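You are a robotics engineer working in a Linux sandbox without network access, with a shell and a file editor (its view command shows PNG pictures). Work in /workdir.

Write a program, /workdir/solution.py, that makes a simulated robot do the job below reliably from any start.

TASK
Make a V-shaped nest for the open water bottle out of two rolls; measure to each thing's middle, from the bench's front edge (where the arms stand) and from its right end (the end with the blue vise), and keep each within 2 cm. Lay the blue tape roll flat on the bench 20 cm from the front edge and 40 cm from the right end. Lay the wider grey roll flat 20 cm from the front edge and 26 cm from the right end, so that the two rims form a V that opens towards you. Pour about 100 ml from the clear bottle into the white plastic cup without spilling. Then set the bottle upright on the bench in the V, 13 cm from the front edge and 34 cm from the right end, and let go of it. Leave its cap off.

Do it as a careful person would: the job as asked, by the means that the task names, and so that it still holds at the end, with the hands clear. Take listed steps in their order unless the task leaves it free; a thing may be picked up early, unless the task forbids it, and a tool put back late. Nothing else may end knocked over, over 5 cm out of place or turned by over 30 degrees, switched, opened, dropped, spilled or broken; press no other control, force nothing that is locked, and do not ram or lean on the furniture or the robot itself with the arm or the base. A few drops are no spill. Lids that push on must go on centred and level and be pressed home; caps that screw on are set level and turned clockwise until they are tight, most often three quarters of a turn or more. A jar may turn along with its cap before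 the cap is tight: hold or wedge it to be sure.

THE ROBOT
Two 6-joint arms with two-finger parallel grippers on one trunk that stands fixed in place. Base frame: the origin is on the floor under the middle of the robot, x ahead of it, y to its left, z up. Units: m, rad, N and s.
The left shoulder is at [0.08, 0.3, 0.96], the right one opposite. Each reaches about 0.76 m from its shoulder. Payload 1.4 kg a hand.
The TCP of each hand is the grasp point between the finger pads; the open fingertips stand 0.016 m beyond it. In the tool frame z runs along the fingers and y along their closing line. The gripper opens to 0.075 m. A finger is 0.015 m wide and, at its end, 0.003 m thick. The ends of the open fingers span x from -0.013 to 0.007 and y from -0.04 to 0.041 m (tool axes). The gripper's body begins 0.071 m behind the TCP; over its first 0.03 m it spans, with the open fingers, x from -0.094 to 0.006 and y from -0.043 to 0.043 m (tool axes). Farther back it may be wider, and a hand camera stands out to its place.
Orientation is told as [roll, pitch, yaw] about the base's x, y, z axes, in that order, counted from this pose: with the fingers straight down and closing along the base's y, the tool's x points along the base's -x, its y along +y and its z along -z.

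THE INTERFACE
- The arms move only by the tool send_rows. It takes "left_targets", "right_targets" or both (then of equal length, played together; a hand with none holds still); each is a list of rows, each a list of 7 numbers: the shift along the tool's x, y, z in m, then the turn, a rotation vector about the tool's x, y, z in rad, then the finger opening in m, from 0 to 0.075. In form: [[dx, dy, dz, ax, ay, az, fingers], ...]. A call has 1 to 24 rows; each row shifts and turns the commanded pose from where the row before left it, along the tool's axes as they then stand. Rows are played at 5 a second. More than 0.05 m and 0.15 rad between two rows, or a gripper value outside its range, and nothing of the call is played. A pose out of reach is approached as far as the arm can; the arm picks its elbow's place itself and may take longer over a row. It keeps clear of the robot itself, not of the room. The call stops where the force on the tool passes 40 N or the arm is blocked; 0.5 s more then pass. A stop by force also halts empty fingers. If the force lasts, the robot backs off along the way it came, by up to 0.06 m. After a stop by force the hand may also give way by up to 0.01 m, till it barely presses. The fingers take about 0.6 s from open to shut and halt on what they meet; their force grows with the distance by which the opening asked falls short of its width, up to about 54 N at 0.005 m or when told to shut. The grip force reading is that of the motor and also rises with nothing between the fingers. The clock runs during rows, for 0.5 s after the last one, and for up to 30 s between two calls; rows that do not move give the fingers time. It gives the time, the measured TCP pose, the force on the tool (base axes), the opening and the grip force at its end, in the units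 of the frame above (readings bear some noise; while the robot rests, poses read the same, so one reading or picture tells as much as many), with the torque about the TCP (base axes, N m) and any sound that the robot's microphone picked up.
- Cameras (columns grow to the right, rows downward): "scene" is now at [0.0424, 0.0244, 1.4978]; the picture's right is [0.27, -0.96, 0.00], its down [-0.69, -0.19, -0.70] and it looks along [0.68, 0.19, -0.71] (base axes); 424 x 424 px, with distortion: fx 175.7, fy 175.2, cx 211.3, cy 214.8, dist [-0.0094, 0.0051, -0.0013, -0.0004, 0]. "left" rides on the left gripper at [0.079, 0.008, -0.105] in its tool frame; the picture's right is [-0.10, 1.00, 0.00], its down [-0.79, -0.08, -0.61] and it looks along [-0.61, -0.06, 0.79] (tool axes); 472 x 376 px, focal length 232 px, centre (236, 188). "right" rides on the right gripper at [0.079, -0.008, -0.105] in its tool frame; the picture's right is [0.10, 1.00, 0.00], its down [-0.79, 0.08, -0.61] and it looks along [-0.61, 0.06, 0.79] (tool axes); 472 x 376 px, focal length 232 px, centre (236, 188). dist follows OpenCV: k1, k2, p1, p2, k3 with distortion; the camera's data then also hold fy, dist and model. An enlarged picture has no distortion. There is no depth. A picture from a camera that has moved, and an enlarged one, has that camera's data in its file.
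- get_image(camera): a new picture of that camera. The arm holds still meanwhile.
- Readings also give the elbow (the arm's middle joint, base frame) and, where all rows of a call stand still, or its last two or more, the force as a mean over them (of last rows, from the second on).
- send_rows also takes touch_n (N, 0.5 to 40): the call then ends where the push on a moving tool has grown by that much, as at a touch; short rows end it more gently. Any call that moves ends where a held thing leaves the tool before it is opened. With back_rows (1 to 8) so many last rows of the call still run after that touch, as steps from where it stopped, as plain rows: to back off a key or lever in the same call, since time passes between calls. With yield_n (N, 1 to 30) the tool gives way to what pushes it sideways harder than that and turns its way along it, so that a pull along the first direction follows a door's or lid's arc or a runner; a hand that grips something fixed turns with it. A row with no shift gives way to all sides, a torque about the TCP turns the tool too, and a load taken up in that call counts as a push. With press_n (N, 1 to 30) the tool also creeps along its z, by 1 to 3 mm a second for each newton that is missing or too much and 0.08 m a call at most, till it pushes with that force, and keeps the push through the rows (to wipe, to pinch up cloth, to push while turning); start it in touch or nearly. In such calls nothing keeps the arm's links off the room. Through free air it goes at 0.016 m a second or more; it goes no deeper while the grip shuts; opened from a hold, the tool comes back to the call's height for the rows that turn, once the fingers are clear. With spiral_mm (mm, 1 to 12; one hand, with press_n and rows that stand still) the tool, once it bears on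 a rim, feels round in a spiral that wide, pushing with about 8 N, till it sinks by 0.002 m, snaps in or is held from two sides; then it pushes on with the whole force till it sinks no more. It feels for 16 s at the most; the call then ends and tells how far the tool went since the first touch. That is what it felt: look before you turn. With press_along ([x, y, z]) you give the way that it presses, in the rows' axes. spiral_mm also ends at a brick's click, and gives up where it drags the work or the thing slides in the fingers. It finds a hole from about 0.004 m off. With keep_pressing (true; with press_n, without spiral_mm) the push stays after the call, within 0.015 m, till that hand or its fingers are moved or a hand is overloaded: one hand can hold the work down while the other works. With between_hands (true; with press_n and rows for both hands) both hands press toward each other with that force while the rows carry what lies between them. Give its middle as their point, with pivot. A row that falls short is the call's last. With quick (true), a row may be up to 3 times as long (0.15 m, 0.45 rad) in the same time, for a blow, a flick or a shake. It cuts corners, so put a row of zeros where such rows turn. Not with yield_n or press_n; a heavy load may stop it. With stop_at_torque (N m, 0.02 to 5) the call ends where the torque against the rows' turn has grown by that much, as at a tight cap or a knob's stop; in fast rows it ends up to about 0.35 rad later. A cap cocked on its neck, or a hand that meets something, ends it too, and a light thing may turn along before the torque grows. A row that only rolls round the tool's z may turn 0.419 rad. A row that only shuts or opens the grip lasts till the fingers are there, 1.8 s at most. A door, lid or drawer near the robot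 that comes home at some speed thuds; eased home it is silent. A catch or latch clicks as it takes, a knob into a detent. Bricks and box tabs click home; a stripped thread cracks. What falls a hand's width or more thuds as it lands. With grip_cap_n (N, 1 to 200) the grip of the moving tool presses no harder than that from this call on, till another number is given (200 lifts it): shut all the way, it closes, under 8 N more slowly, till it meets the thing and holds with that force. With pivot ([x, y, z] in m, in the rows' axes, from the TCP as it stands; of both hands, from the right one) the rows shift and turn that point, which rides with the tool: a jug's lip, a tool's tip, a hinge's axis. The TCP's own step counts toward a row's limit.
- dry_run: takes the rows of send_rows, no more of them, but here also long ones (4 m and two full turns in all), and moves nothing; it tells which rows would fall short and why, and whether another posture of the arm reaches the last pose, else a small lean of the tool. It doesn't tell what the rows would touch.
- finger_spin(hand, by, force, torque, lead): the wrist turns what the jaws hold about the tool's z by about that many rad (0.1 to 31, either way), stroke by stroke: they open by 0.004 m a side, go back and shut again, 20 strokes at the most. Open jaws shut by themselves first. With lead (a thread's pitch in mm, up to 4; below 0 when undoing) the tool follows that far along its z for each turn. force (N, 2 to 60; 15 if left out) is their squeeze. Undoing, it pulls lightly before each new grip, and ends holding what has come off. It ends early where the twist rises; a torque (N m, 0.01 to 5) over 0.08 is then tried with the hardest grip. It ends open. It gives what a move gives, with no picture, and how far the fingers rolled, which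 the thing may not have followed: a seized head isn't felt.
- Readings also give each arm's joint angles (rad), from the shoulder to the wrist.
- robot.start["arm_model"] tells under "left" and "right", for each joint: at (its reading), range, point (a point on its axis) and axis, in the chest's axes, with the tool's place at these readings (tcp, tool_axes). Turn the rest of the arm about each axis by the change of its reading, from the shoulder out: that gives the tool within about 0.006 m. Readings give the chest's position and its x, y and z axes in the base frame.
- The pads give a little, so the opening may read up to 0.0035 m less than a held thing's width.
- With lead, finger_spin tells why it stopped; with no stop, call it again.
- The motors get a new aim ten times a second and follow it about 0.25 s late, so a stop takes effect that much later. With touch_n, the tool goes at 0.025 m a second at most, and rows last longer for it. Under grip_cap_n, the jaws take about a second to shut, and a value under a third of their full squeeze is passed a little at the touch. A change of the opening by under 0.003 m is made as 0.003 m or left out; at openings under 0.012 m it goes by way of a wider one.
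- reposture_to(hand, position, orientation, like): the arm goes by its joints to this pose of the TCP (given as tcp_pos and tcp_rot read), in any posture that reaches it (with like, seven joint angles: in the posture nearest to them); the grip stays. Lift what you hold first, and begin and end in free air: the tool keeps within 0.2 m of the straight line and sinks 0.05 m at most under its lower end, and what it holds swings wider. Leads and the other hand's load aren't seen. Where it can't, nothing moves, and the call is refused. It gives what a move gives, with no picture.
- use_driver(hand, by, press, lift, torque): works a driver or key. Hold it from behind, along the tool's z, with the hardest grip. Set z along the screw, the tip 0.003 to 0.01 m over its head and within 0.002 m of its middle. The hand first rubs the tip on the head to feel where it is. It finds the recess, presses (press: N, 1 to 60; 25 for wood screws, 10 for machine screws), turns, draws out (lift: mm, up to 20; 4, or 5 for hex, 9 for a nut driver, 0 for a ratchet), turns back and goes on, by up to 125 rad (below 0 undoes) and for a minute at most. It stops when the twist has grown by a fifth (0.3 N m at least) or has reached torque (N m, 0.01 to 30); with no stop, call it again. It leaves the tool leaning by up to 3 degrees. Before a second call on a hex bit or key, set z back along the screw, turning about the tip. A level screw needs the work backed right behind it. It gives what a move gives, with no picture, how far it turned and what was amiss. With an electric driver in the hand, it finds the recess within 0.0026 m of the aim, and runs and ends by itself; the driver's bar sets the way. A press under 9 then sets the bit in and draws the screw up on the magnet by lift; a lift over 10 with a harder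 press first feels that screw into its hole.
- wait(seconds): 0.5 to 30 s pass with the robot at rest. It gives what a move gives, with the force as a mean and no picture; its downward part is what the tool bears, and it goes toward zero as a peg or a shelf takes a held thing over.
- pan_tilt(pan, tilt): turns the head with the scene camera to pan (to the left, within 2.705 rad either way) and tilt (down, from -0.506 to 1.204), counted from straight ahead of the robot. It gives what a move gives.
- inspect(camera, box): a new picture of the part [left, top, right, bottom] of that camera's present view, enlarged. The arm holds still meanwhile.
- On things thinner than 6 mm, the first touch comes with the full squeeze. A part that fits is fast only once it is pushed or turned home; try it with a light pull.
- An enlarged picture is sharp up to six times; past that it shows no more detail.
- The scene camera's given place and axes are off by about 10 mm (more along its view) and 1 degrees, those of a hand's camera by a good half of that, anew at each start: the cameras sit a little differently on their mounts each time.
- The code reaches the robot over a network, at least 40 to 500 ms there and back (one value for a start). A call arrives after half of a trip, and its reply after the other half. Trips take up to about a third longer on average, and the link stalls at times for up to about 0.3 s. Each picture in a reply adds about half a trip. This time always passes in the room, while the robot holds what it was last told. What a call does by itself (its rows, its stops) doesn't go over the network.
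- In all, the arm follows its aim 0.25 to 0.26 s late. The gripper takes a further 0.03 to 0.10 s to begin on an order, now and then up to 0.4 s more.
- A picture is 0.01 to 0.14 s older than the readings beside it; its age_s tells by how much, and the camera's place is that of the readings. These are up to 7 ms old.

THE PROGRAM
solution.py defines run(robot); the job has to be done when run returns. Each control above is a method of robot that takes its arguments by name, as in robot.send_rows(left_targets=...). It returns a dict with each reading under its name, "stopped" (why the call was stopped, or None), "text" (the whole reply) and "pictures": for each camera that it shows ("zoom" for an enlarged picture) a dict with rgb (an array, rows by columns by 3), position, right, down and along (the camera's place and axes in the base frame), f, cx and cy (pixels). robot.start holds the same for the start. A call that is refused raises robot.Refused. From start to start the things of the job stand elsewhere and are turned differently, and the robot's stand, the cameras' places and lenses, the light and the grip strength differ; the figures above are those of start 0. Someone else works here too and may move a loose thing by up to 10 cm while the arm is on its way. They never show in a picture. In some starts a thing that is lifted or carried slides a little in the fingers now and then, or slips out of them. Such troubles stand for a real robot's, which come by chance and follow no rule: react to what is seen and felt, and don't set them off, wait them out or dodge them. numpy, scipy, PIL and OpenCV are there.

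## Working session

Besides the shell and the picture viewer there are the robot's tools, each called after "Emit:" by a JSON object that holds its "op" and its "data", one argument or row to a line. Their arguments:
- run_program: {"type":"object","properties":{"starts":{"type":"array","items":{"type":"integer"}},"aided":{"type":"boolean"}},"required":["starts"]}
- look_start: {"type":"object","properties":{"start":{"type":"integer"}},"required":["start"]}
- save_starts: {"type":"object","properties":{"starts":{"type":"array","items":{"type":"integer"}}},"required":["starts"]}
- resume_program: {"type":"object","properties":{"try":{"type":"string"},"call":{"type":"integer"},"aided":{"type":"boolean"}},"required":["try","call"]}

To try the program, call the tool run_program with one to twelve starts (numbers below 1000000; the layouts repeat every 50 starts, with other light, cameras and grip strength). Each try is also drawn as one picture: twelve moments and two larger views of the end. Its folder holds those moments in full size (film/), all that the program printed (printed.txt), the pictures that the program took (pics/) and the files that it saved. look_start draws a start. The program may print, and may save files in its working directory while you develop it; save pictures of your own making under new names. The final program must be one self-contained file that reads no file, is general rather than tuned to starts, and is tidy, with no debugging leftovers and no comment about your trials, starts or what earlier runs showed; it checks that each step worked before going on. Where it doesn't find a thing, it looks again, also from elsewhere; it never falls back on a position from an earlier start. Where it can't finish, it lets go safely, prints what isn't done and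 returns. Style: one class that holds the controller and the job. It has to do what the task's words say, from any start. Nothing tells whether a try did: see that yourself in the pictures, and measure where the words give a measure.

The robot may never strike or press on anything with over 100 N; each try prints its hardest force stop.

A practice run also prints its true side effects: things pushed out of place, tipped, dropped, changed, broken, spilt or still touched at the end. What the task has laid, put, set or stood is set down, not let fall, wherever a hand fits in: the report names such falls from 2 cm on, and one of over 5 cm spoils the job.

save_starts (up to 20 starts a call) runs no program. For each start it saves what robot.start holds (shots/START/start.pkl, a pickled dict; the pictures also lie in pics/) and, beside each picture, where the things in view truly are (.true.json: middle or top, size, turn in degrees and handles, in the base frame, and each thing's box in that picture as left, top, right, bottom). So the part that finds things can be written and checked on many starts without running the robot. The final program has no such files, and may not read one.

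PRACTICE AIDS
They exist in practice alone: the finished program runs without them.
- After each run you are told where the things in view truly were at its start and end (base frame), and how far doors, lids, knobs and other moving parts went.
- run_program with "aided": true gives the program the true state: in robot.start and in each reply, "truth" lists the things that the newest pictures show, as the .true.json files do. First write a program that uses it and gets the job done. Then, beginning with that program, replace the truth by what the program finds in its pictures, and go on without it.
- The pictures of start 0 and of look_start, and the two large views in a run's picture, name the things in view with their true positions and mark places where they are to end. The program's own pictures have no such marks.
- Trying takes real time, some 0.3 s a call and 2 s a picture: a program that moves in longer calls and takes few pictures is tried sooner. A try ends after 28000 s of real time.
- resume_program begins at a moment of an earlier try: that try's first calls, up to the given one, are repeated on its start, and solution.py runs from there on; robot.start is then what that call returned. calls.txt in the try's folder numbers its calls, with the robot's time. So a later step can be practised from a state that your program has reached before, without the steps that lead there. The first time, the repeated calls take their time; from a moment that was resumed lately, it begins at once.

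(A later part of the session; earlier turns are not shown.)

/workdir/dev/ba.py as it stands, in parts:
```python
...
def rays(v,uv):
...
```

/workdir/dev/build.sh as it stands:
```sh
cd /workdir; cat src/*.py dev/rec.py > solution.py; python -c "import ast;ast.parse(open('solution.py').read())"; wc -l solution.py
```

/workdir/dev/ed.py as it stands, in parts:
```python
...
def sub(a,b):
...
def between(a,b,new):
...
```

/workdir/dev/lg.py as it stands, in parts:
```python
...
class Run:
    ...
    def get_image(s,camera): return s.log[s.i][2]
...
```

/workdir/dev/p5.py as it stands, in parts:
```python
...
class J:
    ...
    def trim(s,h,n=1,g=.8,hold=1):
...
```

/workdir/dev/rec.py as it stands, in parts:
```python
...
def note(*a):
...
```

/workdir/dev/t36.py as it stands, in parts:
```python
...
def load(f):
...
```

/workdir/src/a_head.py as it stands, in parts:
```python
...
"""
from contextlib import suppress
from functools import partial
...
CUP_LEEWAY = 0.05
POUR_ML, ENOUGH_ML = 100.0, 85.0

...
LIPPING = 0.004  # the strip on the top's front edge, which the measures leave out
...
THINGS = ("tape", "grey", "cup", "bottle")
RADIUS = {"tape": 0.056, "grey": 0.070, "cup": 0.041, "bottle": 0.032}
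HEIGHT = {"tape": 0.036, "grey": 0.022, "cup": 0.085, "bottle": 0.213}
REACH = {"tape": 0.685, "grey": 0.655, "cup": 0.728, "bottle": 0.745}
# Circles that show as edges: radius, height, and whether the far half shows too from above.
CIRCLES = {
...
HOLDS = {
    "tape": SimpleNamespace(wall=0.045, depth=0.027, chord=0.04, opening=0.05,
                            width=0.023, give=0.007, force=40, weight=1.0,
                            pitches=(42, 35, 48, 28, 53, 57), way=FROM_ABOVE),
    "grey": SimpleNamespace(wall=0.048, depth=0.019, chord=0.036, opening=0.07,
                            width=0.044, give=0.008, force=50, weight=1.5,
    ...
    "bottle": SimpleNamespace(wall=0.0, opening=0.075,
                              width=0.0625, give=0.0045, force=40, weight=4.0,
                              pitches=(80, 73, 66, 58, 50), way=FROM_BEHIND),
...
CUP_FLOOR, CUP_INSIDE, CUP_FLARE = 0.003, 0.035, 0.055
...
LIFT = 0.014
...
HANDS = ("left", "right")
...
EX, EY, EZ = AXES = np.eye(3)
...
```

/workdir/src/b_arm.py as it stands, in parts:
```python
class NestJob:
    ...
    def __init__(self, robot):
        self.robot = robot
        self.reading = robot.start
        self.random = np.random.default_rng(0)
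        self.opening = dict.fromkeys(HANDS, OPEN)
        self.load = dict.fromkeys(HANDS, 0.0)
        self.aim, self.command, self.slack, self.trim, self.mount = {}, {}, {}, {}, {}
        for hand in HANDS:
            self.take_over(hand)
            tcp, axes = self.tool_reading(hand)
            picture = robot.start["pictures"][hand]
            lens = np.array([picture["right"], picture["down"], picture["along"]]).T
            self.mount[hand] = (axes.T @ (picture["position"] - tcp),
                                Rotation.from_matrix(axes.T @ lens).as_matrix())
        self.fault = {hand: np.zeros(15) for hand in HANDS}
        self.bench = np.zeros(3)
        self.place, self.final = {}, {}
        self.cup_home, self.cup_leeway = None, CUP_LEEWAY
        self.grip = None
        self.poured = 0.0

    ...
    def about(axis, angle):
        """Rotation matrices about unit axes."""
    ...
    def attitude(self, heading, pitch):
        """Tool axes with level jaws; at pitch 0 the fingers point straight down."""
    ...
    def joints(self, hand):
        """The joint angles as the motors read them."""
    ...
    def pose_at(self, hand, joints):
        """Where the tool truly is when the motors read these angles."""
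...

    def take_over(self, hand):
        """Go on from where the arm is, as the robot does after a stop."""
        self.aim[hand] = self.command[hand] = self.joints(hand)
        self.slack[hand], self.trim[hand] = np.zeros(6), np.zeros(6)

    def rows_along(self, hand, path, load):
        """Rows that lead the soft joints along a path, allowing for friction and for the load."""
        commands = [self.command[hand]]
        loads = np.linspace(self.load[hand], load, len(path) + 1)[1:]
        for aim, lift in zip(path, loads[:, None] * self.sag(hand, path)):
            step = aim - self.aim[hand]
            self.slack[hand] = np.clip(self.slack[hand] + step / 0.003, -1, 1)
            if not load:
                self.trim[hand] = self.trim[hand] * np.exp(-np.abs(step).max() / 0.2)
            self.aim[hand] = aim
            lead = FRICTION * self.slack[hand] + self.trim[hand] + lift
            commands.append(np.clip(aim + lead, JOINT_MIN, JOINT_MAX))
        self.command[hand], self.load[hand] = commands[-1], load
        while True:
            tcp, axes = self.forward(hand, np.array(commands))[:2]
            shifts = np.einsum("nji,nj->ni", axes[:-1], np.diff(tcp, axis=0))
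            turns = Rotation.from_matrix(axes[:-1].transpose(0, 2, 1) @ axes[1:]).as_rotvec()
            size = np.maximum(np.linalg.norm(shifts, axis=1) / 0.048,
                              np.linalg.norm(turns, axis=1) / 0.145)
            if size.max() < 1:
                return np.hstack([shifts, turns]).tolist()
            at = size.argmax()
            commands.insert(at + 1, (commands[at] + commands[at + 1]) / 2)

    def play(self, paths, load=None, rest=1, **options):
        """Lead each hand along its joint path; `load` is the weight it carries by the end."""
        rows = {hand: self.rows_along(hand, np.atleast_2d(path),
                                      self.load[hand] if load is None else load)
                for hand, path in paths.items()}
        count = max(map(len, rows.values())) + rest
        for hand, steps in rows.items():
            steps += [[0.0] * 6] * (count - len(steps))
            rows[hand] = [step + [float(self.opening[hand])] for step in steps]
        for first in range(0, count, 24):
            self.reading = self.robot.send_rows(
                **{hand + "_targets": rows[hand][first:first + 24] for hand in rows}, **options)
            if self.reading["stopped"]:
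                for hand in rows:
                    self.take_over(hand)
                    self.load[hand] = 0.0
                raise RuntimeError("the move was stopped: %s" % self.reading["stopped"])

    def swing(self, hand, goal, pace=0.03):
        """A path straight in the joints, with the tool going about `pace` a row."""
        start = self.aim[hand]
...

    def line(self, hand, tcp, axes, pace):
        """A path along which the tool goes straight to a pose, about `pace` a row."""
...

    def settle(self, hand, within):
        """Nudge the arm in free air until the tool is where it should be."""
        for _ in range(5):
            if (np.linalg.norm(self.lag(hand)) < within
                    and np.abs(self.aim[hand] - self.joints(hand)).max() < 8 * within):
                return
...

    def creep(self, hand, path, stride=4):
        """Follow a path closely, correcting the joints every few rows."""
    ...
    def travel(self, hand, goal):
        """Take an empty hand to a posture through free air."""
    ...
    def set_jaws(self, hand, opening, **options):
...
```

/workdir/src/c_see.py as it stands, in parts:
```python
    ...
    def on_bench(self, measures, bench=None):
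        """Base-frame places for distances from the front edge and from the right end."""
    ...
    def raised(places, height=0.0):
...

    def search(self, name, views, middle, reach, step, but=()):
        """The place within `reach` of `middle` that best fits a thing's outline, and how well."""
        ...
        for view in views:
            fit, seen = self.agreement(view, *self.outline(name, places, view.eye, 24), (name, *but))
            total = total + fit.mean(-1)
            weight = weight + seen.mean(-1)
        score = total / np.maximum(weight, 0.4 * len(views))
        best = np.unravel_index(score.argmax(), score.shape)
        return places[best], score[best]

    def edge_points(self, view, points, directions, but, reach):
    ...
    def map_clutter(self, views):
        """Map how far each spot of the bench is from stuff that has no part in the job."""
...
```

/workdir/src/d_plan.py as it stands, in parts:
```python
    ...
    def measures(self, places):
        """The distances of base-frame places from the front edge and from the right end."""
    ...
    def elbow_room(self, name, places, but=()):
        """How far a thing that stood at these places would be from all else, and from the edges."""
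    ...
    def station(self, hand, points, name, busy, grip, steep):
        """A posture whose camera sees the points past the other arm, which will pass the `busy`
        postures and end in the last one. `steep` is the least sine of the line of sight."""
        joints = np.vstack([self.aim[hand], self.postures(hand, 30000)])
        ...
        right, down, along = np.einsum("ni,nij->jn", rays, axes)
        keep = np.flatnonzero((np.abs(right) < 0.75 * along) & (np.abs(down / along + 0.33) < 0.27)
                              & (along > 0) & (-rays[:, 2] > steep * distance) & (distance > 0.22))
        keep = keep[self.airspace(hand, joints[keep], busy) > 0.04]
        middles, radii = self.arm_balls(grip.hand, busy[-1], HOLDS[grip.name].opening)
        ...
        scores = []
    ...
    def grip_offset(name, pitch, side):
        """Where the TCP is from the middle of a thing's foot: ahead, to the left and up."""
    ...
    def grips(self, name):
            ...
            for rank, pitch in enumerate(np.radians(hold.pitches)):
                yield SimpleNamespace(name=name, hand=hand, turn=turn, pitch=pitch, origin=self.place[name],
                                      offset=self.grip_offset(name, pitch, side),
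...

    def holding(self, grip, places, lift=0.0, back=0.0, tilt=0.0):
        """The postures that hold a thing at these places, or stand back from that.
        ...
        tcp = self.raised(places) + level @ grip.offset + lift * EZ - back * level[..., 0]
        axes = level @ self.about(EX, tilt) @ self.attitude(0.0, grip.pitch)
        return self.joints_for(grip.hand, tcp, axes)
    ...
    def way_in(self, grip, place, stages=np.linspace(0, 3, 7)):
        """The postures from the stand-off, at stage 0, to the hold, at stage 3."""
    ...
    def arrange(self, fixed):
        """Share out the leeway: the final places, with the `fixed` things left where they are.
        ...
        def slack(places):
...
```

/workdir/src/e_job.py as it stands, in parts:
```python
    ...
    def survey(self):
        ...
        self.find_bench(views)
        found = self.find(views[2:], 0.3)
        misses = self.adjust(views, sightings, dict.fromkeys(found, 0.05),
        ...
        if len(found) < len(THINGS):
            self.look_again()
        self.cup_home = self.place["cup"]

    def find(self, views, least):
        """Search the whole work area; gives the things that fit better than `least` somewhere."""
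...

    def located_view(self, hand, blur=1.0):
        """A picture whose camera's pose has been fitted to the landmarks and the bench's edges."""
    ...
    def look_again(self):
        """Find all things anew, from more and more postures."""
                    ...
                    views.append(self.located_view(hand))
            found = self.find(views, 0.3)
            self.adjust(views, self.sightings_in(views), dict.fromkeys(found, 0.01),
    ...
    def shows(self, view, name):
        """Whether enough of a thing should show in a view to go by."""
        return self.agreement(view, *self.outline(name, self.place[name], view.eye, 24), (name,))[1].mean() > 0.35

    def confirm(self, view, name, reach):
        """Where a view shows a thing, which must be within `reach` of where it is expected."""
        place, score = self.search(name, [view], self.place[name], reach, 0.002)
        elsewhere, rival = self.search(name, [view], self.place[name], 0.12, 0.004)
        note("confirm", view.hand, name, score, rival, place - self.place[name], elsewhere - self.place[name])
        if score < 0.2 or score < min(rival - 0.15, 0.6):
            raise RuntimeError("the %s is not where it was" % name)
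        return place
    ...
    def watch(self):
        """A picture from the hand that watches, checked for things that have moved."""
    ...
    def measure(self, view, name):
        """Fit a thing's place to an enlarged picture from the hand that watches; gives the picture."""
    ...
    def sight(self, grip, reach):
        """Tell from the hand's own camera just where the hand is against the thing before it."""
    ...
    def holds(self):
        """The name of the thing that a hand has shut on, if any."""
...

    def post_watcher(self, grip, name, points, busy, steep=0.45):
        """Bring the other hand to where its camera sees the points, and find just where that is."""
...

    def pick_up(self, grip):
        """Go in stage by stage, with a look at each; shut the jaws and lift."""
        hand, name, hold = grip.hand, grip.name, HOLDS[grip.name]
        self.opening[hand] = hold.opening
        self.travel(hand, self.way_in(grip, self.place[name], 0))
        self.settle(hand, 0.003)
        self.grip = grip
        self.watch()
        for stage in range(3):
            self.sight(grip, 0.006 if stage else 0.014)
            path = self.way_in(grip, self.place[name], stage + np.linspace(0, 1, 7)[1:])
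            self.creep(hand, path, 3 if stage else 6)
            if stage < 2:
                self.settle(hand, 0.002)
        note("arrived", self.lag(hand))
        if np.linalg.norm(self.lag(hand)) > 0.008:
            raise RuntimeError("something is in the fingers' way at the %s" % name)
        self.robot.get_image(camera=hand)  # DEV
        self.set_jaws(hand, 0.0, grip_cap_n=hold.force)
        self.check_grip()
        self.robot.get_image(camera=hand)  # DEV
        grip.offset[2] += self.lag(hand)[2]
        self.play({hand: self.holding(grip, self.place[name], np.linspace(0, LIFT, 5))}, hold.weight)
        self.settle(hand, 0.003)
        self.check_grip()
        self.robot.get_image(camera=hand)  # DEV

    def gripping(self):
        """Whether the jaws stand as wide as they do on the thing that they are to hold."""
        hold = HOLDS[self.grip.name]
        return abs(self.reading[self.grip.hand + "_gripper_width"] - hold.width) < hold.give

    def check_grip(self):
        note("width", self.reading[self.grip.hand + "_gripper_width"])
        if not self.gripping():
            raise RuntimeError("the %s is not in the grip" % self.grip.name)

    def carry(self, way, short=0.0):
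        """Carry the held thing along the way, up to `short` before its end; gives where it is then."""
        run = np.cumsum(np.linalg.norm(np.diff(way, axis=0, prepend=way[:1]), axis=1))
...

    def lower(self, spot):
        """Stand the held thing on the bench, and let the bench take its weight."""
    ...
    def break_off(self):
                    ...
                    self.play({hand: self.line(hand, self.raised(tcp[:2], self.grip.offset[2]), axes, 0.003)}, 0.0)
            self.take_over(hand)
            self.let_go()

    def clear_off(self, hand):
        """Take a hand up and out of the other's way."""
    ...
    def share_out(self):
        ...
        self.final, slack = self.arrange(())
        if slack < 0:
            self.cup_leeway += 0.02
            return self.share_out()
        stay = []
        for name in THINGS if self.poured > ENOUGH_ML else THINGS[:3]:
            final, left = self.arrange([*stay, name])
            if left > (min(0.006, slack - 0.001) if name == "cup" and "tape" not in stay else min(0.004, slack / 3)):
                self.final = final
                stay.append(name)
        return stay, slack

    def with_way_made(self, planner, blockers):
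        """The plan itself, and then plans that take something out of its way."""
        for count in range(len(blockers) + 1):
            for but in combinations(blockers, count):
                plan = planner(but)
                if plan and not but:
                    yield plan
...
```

View /tmp/a.png

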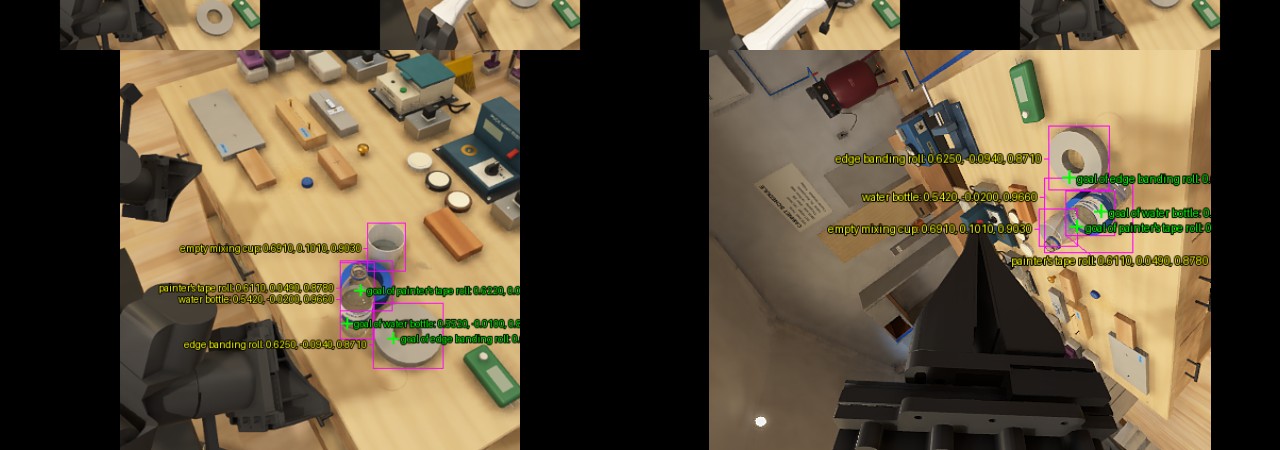

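```bash
cd /workdir; rm -rf /tmp/src_v3; cp -r src /tmp/src_v3
PYTHONPATH=dev:$PYTHONPATH python - <<'E'
from ed import *
# ---- constants
sub('RADIUS = {"tape": 0.056, "grey": 0.070, "cup": 0.041, "bottle": 0.032}','RADIUS = {"tape": 0.056, "grey": 0.070, "cup": 0.039, "bottle": 0.032}')
sub('# Circles that show as edges','''# How well a thing's outline must fit the pictures; things are sought in this order.
LEAST_FIT = {"bottle": 0.38, "tape": 0.55, "grey": 0.52, "cup": 0.35}
# Circles that show as edges''')
sub('width=0.0625, give=0.0045','width=0.0625, give=0.003')
sub('POUR_ML, ENOUGH_ML = 100.0, 85.0','POUR_ML, ENOUGH_ML = 100.0, 88.0\nMOST_STEPS = 30')
sub('''        self.place, self.final = {}, {}
''','''        self.place, self.final, self.done = {}, {}, []
        self.mishaps, self.misjudged = Counter(), {}
''')
sub('from contextlib import suppress','from collections import Counter\nfrom contextlib import suppress')
# ---- motion
between('    def take_over(self, hand):','    def rows_along','''    def take_over(self, hand):
        """Make the pose that the arm has its aim, with nothing added for friction or load."""
        self.aim[hand], self.load[hand] = self.joints(hand), 0.0
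        self.slack[hand], self.trim[hand] = np.zeros(6), np.zeros(6)

    def halt(self, hand):
        """After a call that ended early, go on from where the arm is."""
        if not self.reading["stopped"]:
            self.reading = self.robot.reposture_to(
                hand=hand, position=self.reading[hand + "_tcp_pos"],
                orientation=self.reading[hand + "_tcp_rot"], like=self.reading[hand + "_joint angles"])
        self.take_over(hand)
        self.command[hand] = self.aim[hand]

''')
sub('''        self.load = dict.fromkeys(HANDS, 0.0)
        self.aim, self.command, self.slack, self.trim, self.mount = {}, {}, {}, {}, {}
        for hand in HANDS:
''','''        self.command = {hand: self.joints(hand) for hand in HANDS}
        self.aim, self.load, self.slack, self.trim, self.mount = {}, {}, {}, {}, {}
        for hand in HANDS:
''')
between('            if self.reading["stopped"]:\n                for hand in rows','    def swing','''            stopped = self.reading["stopped"]
            if stopped or "out of reach" in self.reading["text"]:
                for hand in rows:
                    self.halt(hand)
                raise RuntimeError(stopped or "a pose was out of reach")

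''')
sub('''                self.take_over(hand)
                raise RuntimeError("the %s arm fell short of its aim" % hand)''','''                self.halt(hand)
                raise RuntimeError("the %s arm fell short of its aim" % hand)''')
sub('def settle(self, hand, within):','def settle(self, hand, within, tries=5):')
sub('        for _ in range(5):\n            if (np.linalg.norm(self.lag','        for _ in range(tries):\n            if (np.linalg.norm(self.lag')
# ---- finding
sub('''        score = total / np.maximum(weight, 0.4 * len(views))
''','''        score = total / np.maximum(weight, 0.4 * len(views))
        for other in self.place.keys() - {name, self.holds()}:
            score *= np.linalg.norm(places - self.place[other], axis=-1) > RADIUS[name] + RADIUS[other] - 0.02
''')
sub('def search(self, name, views, middle, reach, step, but=()):','def search(self, name, views, middle, reach, step):')
sub('view.eye, 24), (name, *but))','view.eye, 24), (name,))')
between('    def find(self, views, least):','    def located_view','''    def find(self, views, doubt=0.0):
        """Search the whole work area, thing by thing; gives the names of those that are found."""
        known, self.place = self.place, {}
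        for name, least in LEAST_FIT.items():
            place = self.search(name, views, self.on_bench((0.2, 0.47)), (0.19, 0.46), 0.007)[0]
            place, score = self.search(name, views, place, 0.012, 0.002)
            note("find", name, len(views), score, self.measures(place) - [LIPPING, 0])
            if score > least + doubt:
                self.place[name] = place
        found, self.place = list(self.place), {**known, **self.place}
        return found

''')
sub('found = self.find(views[2:], 0.3)','found = self.find(views[2:])')
sub('found = self.find(views, 0.3)','found = self.find(views)')
sub('''            self.look_again()
        self.cup_home''','''            self.look_again()
            self.map_clutter(views)
        self.cup_home''')
between('''        elsewhere, rival = self.search''','''            raise RuntimeError("the %s is not where it was"''','''        rival = 0.0 if name == self.holds() else self.search(name, [view], self.place[name], 0.12, 0.004)[1]
        note("confirm", view.hand, name, score, rival, place - self.place[name])
        if score < 0.2 or score < min(rival - 0.15, 0.6):
''')
# ---- station
sub('`steep` is the least sine of the line of sight."""','`steep` is the sine that the line of sight should have."""')
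sub('''        keep = np.flatnonzero((np.abs(right) < 0.75 * along) & (np.abs(down / along + 0.33) < 0.27)
                              & (along > 0) & (-rays[:, 2] > steep * distance) & (distance > 0.22))
''','''        liking *= np.clip(1 - (steep + rays[:, 2] / distance) / 0.2, 0, 1) ** 2
        keep = np.flatnonzero((np.abs(right) < 0.75 * along) & (np.abs(down / along + 0.33) < 0.27)
                              & (along > 0) & (liking > 0) & (distance > 0.22))
''')
sub('points, busy, steep=0.45):','points, busy, steep=0.6):')
# ---- grips
between('''                yield SimpleNamespace(name=name, hand=hand, turn=turn''','    def holding','''                kinds = ((name, hand), (name, hand, side, rank), (name, hand, side, turn))
                cost = 0.1 * rank + 0.03 * rank ** 2 + 0.8 * abs(turn) + 0.15 * sum(map(self.mishaps.__getitem__, kinds))
                yield SimpleNamespace(name=name, hand=hand, turn=turn, pitch=pitch, origin=self.place[name],
                                      offset=self.grip_offset(name, pitch, side), kinds=kinds, cost=cost,
                                      lean=-side * CUP_FLARE * (name == "cup"))

''')
sub('self.about(EX, tilt) @ self.attitude(0.0, grip.pitch)','self.about(EX, tilt + grip.lean) @ self.attitude(0.0, grip.pitch)')
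# ---- handling
between('    def pick_up(self, grip):','    def carry(self','''    def pick_up(self, grip):
        """Go in stage by stage, with a look at each; shut the jaws and lift."""
        hand, name, hold, place = grip.hand, grip.name, HOLDS[grip.name], self.place[grip.name]
        self.opening[hand] = hold.opening
        self.travel(hand, self.way_in(grip, place, 0))
        self.settle(hand, 0.003)
        self.grip = grip
        self.watch()
        for stage in range(3):
            self.sight(grip, 0.006 if stage else 0.014)
            path = self.way_in(grip, self.place[name], stage + np.linspace(0, 1, 7)[1:])
            self.creep(hand, path, 3 if stage else 6)
            self.settle(hand, *((0.002, 5) if stage < 2 else (0.004, 2)))
        note("arrived", self.lag(hand))
        if np.linalg.norm(self.lag(hand)) > 0.008:
            raise RuntimeError("something is in the fingers' way at the %s" % name)
        self.robot.get_image(camera=hand)  # DEV
        # The place is known better than the arm's pose, so what the sights found is the arm's fault.
        self.fault[hand] = self.fault[hand] + np.pad(place - self.place[name], (12, 1))
        self.place[name] = place
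        self.set_jaws(hand, 0.0, grip_cap_n=hold.force)
        self.check_grip()
        self.robot.get_image(camera=hand)  # DEV
        grip.offset[2] += self.lag(hand)[2]
        self.play({hand: self.holding(grip, place, np.linspace(0, LIFT, 5))}, hold.weight)
        self.settle(hand, 0.004, 3)
        self.check_grip()
        self.robot.get_image(camera=hand)  # DEV

    def check_grip(self):
        """Check that the jaws stand as wide as they should, and that the hand goes where it is sent."""
        hand, name = self.grip.hand, self.grip.name
        note("width", self.reading[hand + "_gripper_width"], self.lag(hand))
        if abs(self.reading[hand + "_gripper_width"] - HOLDS[name].width) > HOLDS[name].give:
            raise RuntimeError("the %s is not in the grip" % name)
        if np.linalg.norm(self.lag(hand)) > 0.018:
            raise RuntimeError("the %s has slid in the grip or is caught" % name)

''')
between('    def lower(self, spot):','    def clear_off','''    def touch_down(self):
        """Go straight down till the bench bears the held thing, and note the hand's height there."""
        grip = self.grip
        tcp, axes = self.pose_at(grip.hand, self.aim[grip.hand])
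        for depth in (0.003, 0.006, 0.009, 0.012):
            bottom = self.raised(tcp[:2], grip.offset[2] - depth)
            self.play({grip.hand: self.line(grip.hand, bottom, axes, 0.0015)}, 0.0)
            if self.lag(grip.hand)[2] > 0.002:
                break
        grip.offset[2] += self.lag(grip.hand)[2] - depth
        note("touch", depth, self.lag(grip.hand))

    def lower(self, spot):
        """Stand the held thing on the bench."""
        grip = self.grip
        self.play({grip.hand: self.holding(grip, spot, [0.012, 0.009])})
        self.settle(grip.hand, 0.0015, 4)
        self.play({grip.hand: self.holding(grip, spot, [0.006, 0.003, 0.001, 0.0])}, rest=0)
        self.touch_down()

    def put_down(self, way, within):
        """Carry the held thing to the end of the way, set it down till it is right, and let go."""
        grip, name, goal = self.grip, self.grip.name, way[-1]
        spot = self.carry(way, max(0.0, 0.008 - self.elbow_room(name, goal)))
        again = np.linalg.norm(goal - way[0]) < 0.02
        misjudged = self.misjudged.get((name, grip.hand), 0.0) if again else 0.0
        for tries_left in reversed(range(5)):
            self.lower(spot)
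            view = self.watch()
            self.place[name] = self.confirm(view, name, 0.024)
            self.measure(view, name)
            miss, lag = goal - self.place[name] + misjudged, self.lag(grip.hand)[:2]
            note("miss", miss, lag, within)
            if np.linalg.norm(miss) < within or not tries_left:
                break
            self.play({grip.hand: self.holding(grip, spot, [0.0, 0.005, 0.01])}, HOLDS[name].weight)
            spot, self.place[name] = spot + miss + 0.3 * lag, goal
        self.let_go()

    def let_go(self):
        """Stop pressing, open the jaws and draw the hand out by its way in."""
        hand, hold = self.grip.hand, HOLDS[self.grip.name]
        self.take_over(hand)
        self.play({hand: self.aim[hand]})
        self.set_jaws(hand, hold.opening)
        tcp, axes = self.pose_at(hand, self.aim[hand])
        ahead = np.cross(axes[:, 1], EZ)
        for (back, lift), stride in zip(hold.way[1::-1], (2, 8)):
            self.creep(hand, self.line(hand, tcp - back * ahead + lift * EZ, axes, 0.009), stride)
        self.grip = None

    def break_off(self):
        """After trouble: set down what is still held, and take the hand away."""
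        if self.holds():
            width = self.reading[self.grip.hand + "_gripper_width"]
            if width > max(HOLDS[self.grip.name].width - 0.01, 0.002):
                with suppress(RuntimeError):
                    self.touch_down()
        for _ in range(3):
            if self.grip:
                with suppress(RuntimeError):
                    self.let_go()
        self.grip = None

''')
# ---- the job
between('''        stay = []
        for name in THINGS if''','    def with_way_made','''        stay = []
        for name in THINGS if self.poured > ENOUGH_ML else THINGS[:3]:
            final, left = self.arrange([*stay, name])
            if name == "cup" and "tape" not in stay:
                needed = min(0.006, slack - 0.001)
            else:
                needed = min(0.001 if name in self.done else 0.004, slack / 3)
            if left > needed:
                self.final = final
                stay.append(name)
        self.done = stay
        return stay, slack

''')
sub('        if slack < 0:\n','        if slack < -0.001:\n')
E
sh dev/build.sh
```

```text
1528 solution.py
```

```bash
cd /workdir && ls && wc -l src/*.py dev/rec.py
```

```text
dev
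pics
runs
shots
solution.py
src
start0
tab.py
  125 src/a_head.py
  211 src/b_arm.py
  412 src/c_see.py
  297 src/d_plan.py
  341 src/e_job.py
  116 src/f_pour.py
   26 dev/rec.py
 1528 total
```

```bash
cd /workdir && cat src/a_head.py src/b_arm.py
```

```text
"""Lay two rolls as a V, pour 100 ml from the bottle into the cup, stand the bottle in the V.

The hand cameras survey the bench first; that also tells how far each arm truly lies from its
readings. Then one hand works while the camera of the other watches and measures.
Lengths are in metres and angles in radians, in the base frame.
"""
from collections import Counter
from contextlib import suppress
from functools import partial
from itertools import combinations, islice, product
from types import SimpleNamespace

import cv2
import numpy as np
from scipy import ndimage, sparse
from scipy.optimize import minimize
from scipy.sparse import csgraph
from scipy.sparse.linalg import splu
from scipy.spatial import cKDTree
from scipy.spatial.transform import Rotation

# The job. Places are (from the bench's front edge, from its right end).
GOALS = {"tape": (0.20, 0.40), "grey": (0.20, 0.26), "bottle": (0.13, 0.34)}
TOLERANCE = 0.02
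CUP_LEEWAY = 0.05
POUR_ML, ENOUGH_ML = 100.0, 88.0
MOST_STEPS = 30

# The bench and the things on it.
BENCH_Z = 0.86
LIPPING = 0.004  # the strip on the top's front edge, which the measures leave out
MAP_SHAPE, MAP_STEP = (125, 250), 0.004
CLUTTER_HEIGHT = 0.045
THINGS = ("tape", "grey", "cup", "bottle")
RADIUS = {"tape": 0.056, "grey": 0.070, "cup": 0.039, "bottle": 0.032}
HEIGHT = {"tape": 0.036, "grey": 0.022, "cup": 0.085, "bottle": 0.213}
REACH = {"tape": 0.685, "grey": 0.655, "cup": 0.728, "bottle": 0.745}
# How well a thing's outline must fit the pictures; things are sought in this order.
LEAST_FIT = {"bottle": 0.38, "tape": 0.55, "grey": 0.52, "cup": 0.35}
# Circles that show as edges: radius, height, and whether the far half shows too from above.
CIRCLES = {
    "tape": [(0.056, 0.036, True), (0.038, 0.036, True), (0.056, 0.0, False)],
    "grey": [(0.070, 0.022, True), (0.028, 0.022, True), (0.070, 0.0, False)],
    "cup": [(0.0408, 0.085, True), (0.0365, 0.0, False)],
    "bottle": [(0.0322, 0.0595, False), (0.0322, 0.1095, False), (0.030, 0.0005, False),
               (0.016, 0.197, False)],
}
# Flanks that show as edges: radius and height at their lower and at their upper end.
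FLANKS = {
    "tape": [(0.056, 0.0, 0.056, 0.036)],
    "grey": [(0.070, 0.0, 0.070, 0.022)],
    "cup": [(0.0365, 0.0, 0.0412, 0.085)],
    "bottle": [(0.032, 0.01, 0.032, 0.06), (0.032, 0.06, 0.032, 0.11), (0.032, 0.11, 0.032, 0.14)],
}

# How each thing is held. Rolls and cup are pinched by the wall, at a radius, no deeper than a depth
# and along no more than a chord. Then the jaws' opening before, their width (give or take) and
# force on it, its weight, the tool's pitches in degrees (best first), and the way in (back, up).
FROM_ABOVE = ((0.04, 0.065), (0.0, 0.055), (0.0, 0.033), (0.0, 0.0))
FROM_BEHIND = ((0.085, 0.025), (0.06, 0.0), (0.035, 0.0), (0.0, 0.0))
HOLDS = {
    "tape": SimpleNamespace(wall=0.045, depth=0.027, chord=0.04, opening=0.05,
                            width=0.023, give=0.007, force=40, weight=1.0,
                            pitches=(42, 35, 48, 28, 53, 57), way=FROM_ABOVE),
    "grey": SimpleNamespace(wall=0.048, depth=0.019, chord=0.036, opening=0.07,
                            width=0.044, give=0.008, force=50, weight=1.5,
                            pitches=(32, 40, 25, 47), way=FROM_ABOVE),
    "cup": SimpleNamespace(wall=0.038, depth=0.025, chord=0.04, opening=0.04,
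                           width=0.007, give=0.0055, force=20, weight=0.2,
                           pitches=(45, 52, 36, 58, 64, 70, 76), way=FROM_ABOVE),
    "bottle": SimpleNamespace(wall=0.0, opening=0.075,
                              width=0.0625, give=0.003, force=40, weight=4.0,
                              pitches=(80, 73, 66, 58, 50), way=FROM_BEHIND),
}
FIRST_TILT, MOST_TILT = 56.0, 88.0
CUP_FLOOR, CUP_INSIDE, CUP_FLARE = 0.003, 0.035, 0.055
LEVELS = np.arange(CUP_FLOOR, 0.06, 0.00025)
LIFT = 0.014
MOUTH_HEIGHT = 0.16
BOTTLE_BALLS = np.array([[0.02, 0.035], [0.05, 0.034], [0.08, 0.034], [0.11, 0.034], [0.138, 0.032],
                         [0.162, 0.023], [0.182, 0.016], [0.199, 0.018]])
ROOM = 0.008
MOVE_COST = 1.5

# The arms. Joints: swing, shoulder, elbow, wrist pitch, wrist yaw, roll.
HANDS = ("left", "right")
OTHER = {"left": "right", "right": "left"}
SIDE = {"left": 1.0, "right": -1.0}
BASE = {hand: np.array([0.06, 0.3 * SIDE[hand], 0.96]) for hand in HANDS}
JOINT_MIN = np.array([-1.4, -1.5, 0.3, -1.53, -1.53, -2.05])
JOINT_MAX = np.array([1.4, 2.05, 3.05, 1.53, 1.53, 2.05])
STIFFNESS = np.array([80.0, 80.0, 80.0, 10.0, 10.0, 10.0])
FRICTION = np.radians([0.2, 0.5, 0.55, 0.5, 0.2, 0.25])
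OPEN = 0.075
EX, EY, EZ = AXES = np.eye(3)
SKEW = np.cross(AXES[:, None], AXES)
FINGERS_AHEAD = np.array([[0.0, 0.0, 1.0], [0.0, 1.0, 0.0], [-1.0, 0.0, 0.0]])
# Balls that fill out the hand, in tool axes: x, y, z, radius. A finger's y counts from its pad.
FINGER_BALLS = np.array([
    [-0.003, 0.002, 0.009, 0.008], [-0.005, 0.003, -0.003, 0.011], [-0.005, 0.005, -0.018, 0.012],
    [-0.026, 0.004, -0.016, 0.012], [-0.004, 0.007, -0.038, 0.013], [-0.025, 0.006, -0.038, 0.013],
    [-0.046, 0.006, -0.036, 0.013], [-0.066, 0.007, -0.046, 0.012], [-0.001, 0.012, -0.064, 0.014],
    [-0.028, 0.012, -0.064, 0.015], [-0.055, 0.012, -0.064, 0.015], [-0.082, 0.012, -0.061, 0.016]])
PALM_BALLS = np.array(
    [[x, y, -0.088, 0.019] for x in (-0.01, -0.046, -0.082) for y in (-0.028, 0.0, 0.028)]
    + [[-0.044, 0.0, z, 0.038] for z in (-0.13, -0.165, -0.2)])
CAMERA_BALLS = np.array([[0.04, 0.0, -0.11, 0.012], [0.082, 0.0, -0.11, 0.02]])

# An arm's faults, and how large they may be: joint offsets, its camera's shift and turn, its shift.
FAULT_SPREAD = np.array([0.01] * 3 + [0.04] * 3 + [0.007] * 3 + [0.01] * 3 + [0.012, 0.005, 0.005])
PLAY_SPREAD = 0.005
ANCHOR = np.array([-0.4, 0.0, 1.2])

# Postures of the right arm, mirrored for the left, that look at the bench from above it.
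SURVEY = np.array([
    [0.10, -0.26, 1.48, 1.34, 0.48, 0.16],
    [0.60, -0.33, 1.29, 1.42, 0.00, 0.23],
    [0.42, -0.22, 1.06, 1.39, -0.41, -0.83],
    [0.85, -0.24, 1.35, 1.38, -0.70, -1.77],
    [0.10, 0.45, 0.95, 0.55, 0.00, -0.60],
    [0.03, 0.10, 0.88, 1.42, 1.02, 1.08],
    [0.10, -0.15, 0.65, 1.42, 0.65, 1.88],
])


class NestJob:
    """The controller and the job."""

    def __init__(self, robot):
        self.robot = robot
        self.reading = robot.start
        self.random = np.random.default_rng(0)
        self.opening = dict.fromkeys(HANDS, OPEN)
        self.command = {hand: self.joints(hand) for hand in HANDS}
        self.aim, self.load, self.slack, self.trim, self.mount = {}, {}, {}, {}, {}
        for hand in HANDS:
            self.take_over(hand)
            tcp, axes = self.tool_reading(hand)
            picture = robot.start["pictures"][hand]
            lens = np.array([picture["right"], picture["down"], picture["along"]]).T
            self.mount[hand] = (axes.T @ (picture["position"] - tcp),
                                Rotation.from_matrix(axes.T @ lens).as_matrix())
        self.fault = {hand: np.zeros(15) for hand in HANDS}
        self.bench = np.zeros(3)
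        self.place, self.final, self.done = {}, {}, []
        self.mishaps, self.misjudged = Counter(), {}
        self.cup_home, self.cup_leeway = None, CUP_LEEWAY
        self.grip = None
        self.poured = 0.0

    # ------------------------------------------------------------------ kinematics

    @staticmethod
    def about(axis, angle):
        """Rotation matrices about unit axes."""
        skew, angle = axis.dot(SKEW), np.asarray(angle)[..., None, None]
        return AXES + np.sin(angle) * skew + (1 - np.cos(angle)) * (skew @ skew)

    def turn(self, vector):
        """Rotation matrices of rotation vectors."""
        angle = np.linalg.norm(vector, axis=-1)
        return self.about(vector / (angle[..., None] + 1e-15), angle)

    def attitude(self, heading, pitch):
        """Tool axes with level jaws; at pitch 0 the fingers point straight down."""
        return self.about(EZ, heading) @ self.about(EY, np.pi / 2 - pitch) @ FINGERS_AHEAD

    def forward(self, hand, joints):
        """The TCP, the tool's axes, the elbow and the wrist at these joint angles."""
        swing, shoulder, bend, pitch, yaw, roll = np.moveaxis(joints, -1, 0)
        axes = self.about(EZ, swing)
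        point = BASE[hand] + axes @ [0.02, 0, 0]
        axes = axes @ self.about(EY, shoulder)
        elbow = point + axes @ [0, 0, 0.264]
        axes = axes @ self.about(EY, bend - np.pi / 2)
        wrist = elbow + axes @ [0.245, 0, 0.06]
        axes = axes @ self.about(EY, pitch)
        point = wrist + axes @ [0.074, 0, 0]
        axes = axes @ self.about(EZ, yaw) @ self.about(EX, roll)
        return point + axes @ [0.1663, 0, -0.044], axes @ FINGERS_AHEAD, elbow, wrist

    def inverse(self, hand, tcp, axes):
        """Joint angles for a tool pose; out of reach, the elbow comes out straight or folded."""
        x, y, z = np.moveaxis(tcp - axes @ [0.044, 0, 0.1663] - BASE[hand], -1, 0)
        swing = np.arctan2(y, x)
        rest = self.about(EZ, -swing) @ axes @ FINGERS_AHEAD.T
        yaw = np.arcsin(np.clip(rest[..., 1, 0], -1, 1))
        slope = np.arctan2(-rest[..., 2, 0], rest[..., 0, 0])
        rest = self.about(EZ, -yaw) @ self.about(EY, -slope) @ rest
        roll = np.arctan2(rest[..., 2, 1], rest[..., 1, 1])
        out = np.hypot(x, y) - 0.02 - 0.074 * np.cos(slope)
        rise = z + 0.074 * np.sin(slope)
        upper, lower = 0.264, np.hypot(0.245, 0.06)
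        knee = np.arccos(np.clip((out ** 2 + rise ** 2 - upper ** 2 - lower ** 2)
                                 / (2 * upper * lower), -1, 1))
        shoulder = (np.arctan2(out, rise)
                    - np.arctan2(lower * np.sin(knee), upper + lower * np.cos(knee)))
        bend = knee + np.arctan2(0.06, 0.245)
        return np.stack([swing, shoulder, bend, slope - shoulder - bend + np.pi / 2, yaw, roll], -1)

    def tool_reading(self, hand):
        turned = Rotation.from_euler("xyz", self.reading[hand + "_tcp_rot"]).as_matrix()
        return np.array(self.reading[hand + "_tcp_pos"]), turned @ np.diag([-1.0, 1.0, -1.0])

    def joints(self, hand):
        """The joint angles as the motors read them."""
        return self.inverse(hand, *self.tool_reading(hand))

    def pose_at(self, hand, joints):
        """Where the tool truly is when the motors read these angles."""
        tcp, axes = self.forward(hand, joints + self.fault[hand][:6])[:2]
        return tcp + self.fault[hand][12:], axes

    def joints_for(self, hand, tcp, axes):
        """What the motors must read for the tool to be truly at this pose."""
        return self.inverse(hand, tcp - self.fault[hand][12:], axes) - self.fault[hand][:6]

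    def sag(self, hand, joints):
        """How far each joint gives for a newton of weight in the hand."""
        probes = joints[..., None, :] + 1e-5 * np.eye(7, 6, -1)
        height = self.forward(hand, probes)[0][..., 2]
        return (height[..., 1:] - height[..., :1]) / 1e-5 / STIFFNESS

    # ------------------------------------------------------------------ motion

    def take_over(self, hand):
        """Make the pose that the arm has its aim, with nothing added for friction or load."""
        self.aim[hand], self.load[hand] = self.joints(hand), 0.0
        self.slack[hand], self.trim[hand] = np.zeros(6), np.zeros(6)

    def halt(self, hand):
        """After a call that ended early, go on from where the arm is."""
        if not self.reading["stopped"]:
            self.reading = self.robot.reposture_to(
                hand=hand, position=self.reading[hand + "_tcp_pos"],
                orientation=self.reading[hand + "_tcp_rot"], like=self.reading[hand + "_joint angles"])
        self.take_over(hand)
        self.command[hand] = self.aim[hand]

    def rows_along(self, hand, path, load):
        """Rows that lead the soft joints along a path, allowing for friction and for the load."""
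        commands = [self.command[hand]]
        loads = np.linspace(self.load[hand], load, len(path) + 1)[1:]
        for aim, lift in zip(path, loads[:, None] * self.sag(hand, path)):
            step = aim - self.aim[hand]
            self.slack[hand] = np.clip(self.slack[hand] + step / 0.003, -1, 1)
            if not load:
                self.trim[hand] = self.trim[hand] * np.exp(-np.abs(step).max() / 0.2)
            self.aim[hand] = aim
            lead = FRICTION * self.slack[hand] + self.trim[hand] + lift
            commands.append(np.clip(aim + lead, JOINT_MIN, JOINT_MAX))
        self.command[hand], self.load[hand] = commands[-1], load
        while True:
            tcp, axes = self.forward(hand, np.array(commands))[:2]
            shifts = np.einsum("nji,nj->ni", axes[:-1], np.diff(tcp, axis=0))
            turns = Rotation.from_matrix(axes[:-1].transpose(0, 2, 1) @ axes[1:]).as_rotvec()
            size = np.maximum(np.linalg.norm(shifts, axis=1) / 0.048,
                              np.linalg.norm(turns, axis=1) / 0.145)
            if size.max() < 1:
                return np.hstack([shifts, turns]).tolist()
            at = size.argmax()
            commands.insert(at + 1, (commands[at] + commands[at + 1]) / 2)

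    def play(self, paths, load=None, rest=1, **options):
        """Lead each hand along its joint path; `load` is the weight it carries by the end."""
        rows = {hand: self.rows_along(hand, np.atleast_2d(path),
                                      self.load[hand] if load is None else load)
                for hand, path in paths.items()}
        count = max(map(len, rows.values())) + rest
        for hand, steps in rows.items():
            steps += [[0.0] * 6] * (count - len(steps))
            rows[hand] = [step + [float(self.opening[hand])] for step in steps]
        for first in range(0, count, 24):
            self.reading = self.robot.send_rows(
                **{hand + "_targets": rows[hand][first:first + 24] for hand in rows}, **options)
            stopped = self.reading["stopped"]
            if stopped or "out of reach" in self.reading["text"]:
                for hand in rows:
                    self.halt(hand)
                raise RuntimeError(stopped or "a pose was out of reach")

    def swing(self, hand, goal, pace=0.03):
        """A path straight in the joints, with the tool going about `pace` a row."""
        start = self.aim[hand]
        tcp, axes = self.forward(hand, np.linspace(start, goal, 9))[:2]
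        travel = np.linalg.norm(np.diff(tcp, axis=0), axis=1).sum()
        turned = Rotation.from_matrix(axes[:-1].transpose(0, 2, 1) @ axes[1:]).magnitude().sum()
        count = int(max(travel, turned / 3.5, np.abs(goal - start).max() / 3.5) / pace) + 1
        return np.linspace(start, goal, count + 1)[1:]

    def line(self, hand, tcp, axes, pace):
        """A path along which the tool goes straight to a pose, about `pace` a row."""
        start, facing = self.pose_at(hand, self.aim[hand])
        twist = Rotation.from_matrix(axes @ facing.T).as_rotvec()
        count = int(max(np.linalg.norm(tcp - start), np.linalg.norm(twist) / 4) / pace) + 1
        share = np.linspace(0, 1, count + 1)[1:, None]
        return self.joints_for(hand, start + share * (tcp - start),
                               self.turn(share * twist) @ facing)

    def correct(self, hand):
        """Add most of what the joints lack to their next commands."""
        lack = self.aim[hand] - self.joints(hand)
        self.trim[hand] = np.clip(self.trim[hand] + 0.8 * lack, -0.05, 0.05)

    def lag(self, hand):
        """How far the tool is from where it was sent."""
        return self.pose_at(hand, self.joints(hand))[0] - self.pose_at(hand, self.aim[hand])[0]

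    def settle(self, hand, within, tries=5):
        """Nudge the arm in free air until the tool is where it should be."""
        for _ in range(tries):
            if (np.linalg.norm(self.lag(hand)) < within
                    and np.abs(self.aim[hand] - self.joints(hand)).max() < 8 * within):
                return
            self.correct(hand)
            self.play({hand: self.aim[hand]})

    def creep(self, hand, path, stride=4):
        """Follow a path closely, correcting the joints every few rows."""
        for first in range(0, len(path), stride):
            if first:
                self.correct(hand)
            self.play({hand: path[first:first + stride]})

    def travel(self, hand, goal):
        """Take an empty hand to a posture through free air."""
        if np.abs(goal - self.aim[hand]).max() > 1e-6:
            self.play({hand: self.swing(hand, self.route(hand, goal))}, rest=0)
            self.play({hand: self.swing(hand, goal)}, rest=2)
            if np.abs(self.joints(hand) - goal).max() > 0.12:
                self.halt(hand)
                raise RuntimeError("the %s arm fell short of its aim" % hand)

    def set_jaws(self, hand, opening, **options):
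        self.opening[hand] = opening
        self.play({hand: self.aim[hand]}, rest=5, **options)
```

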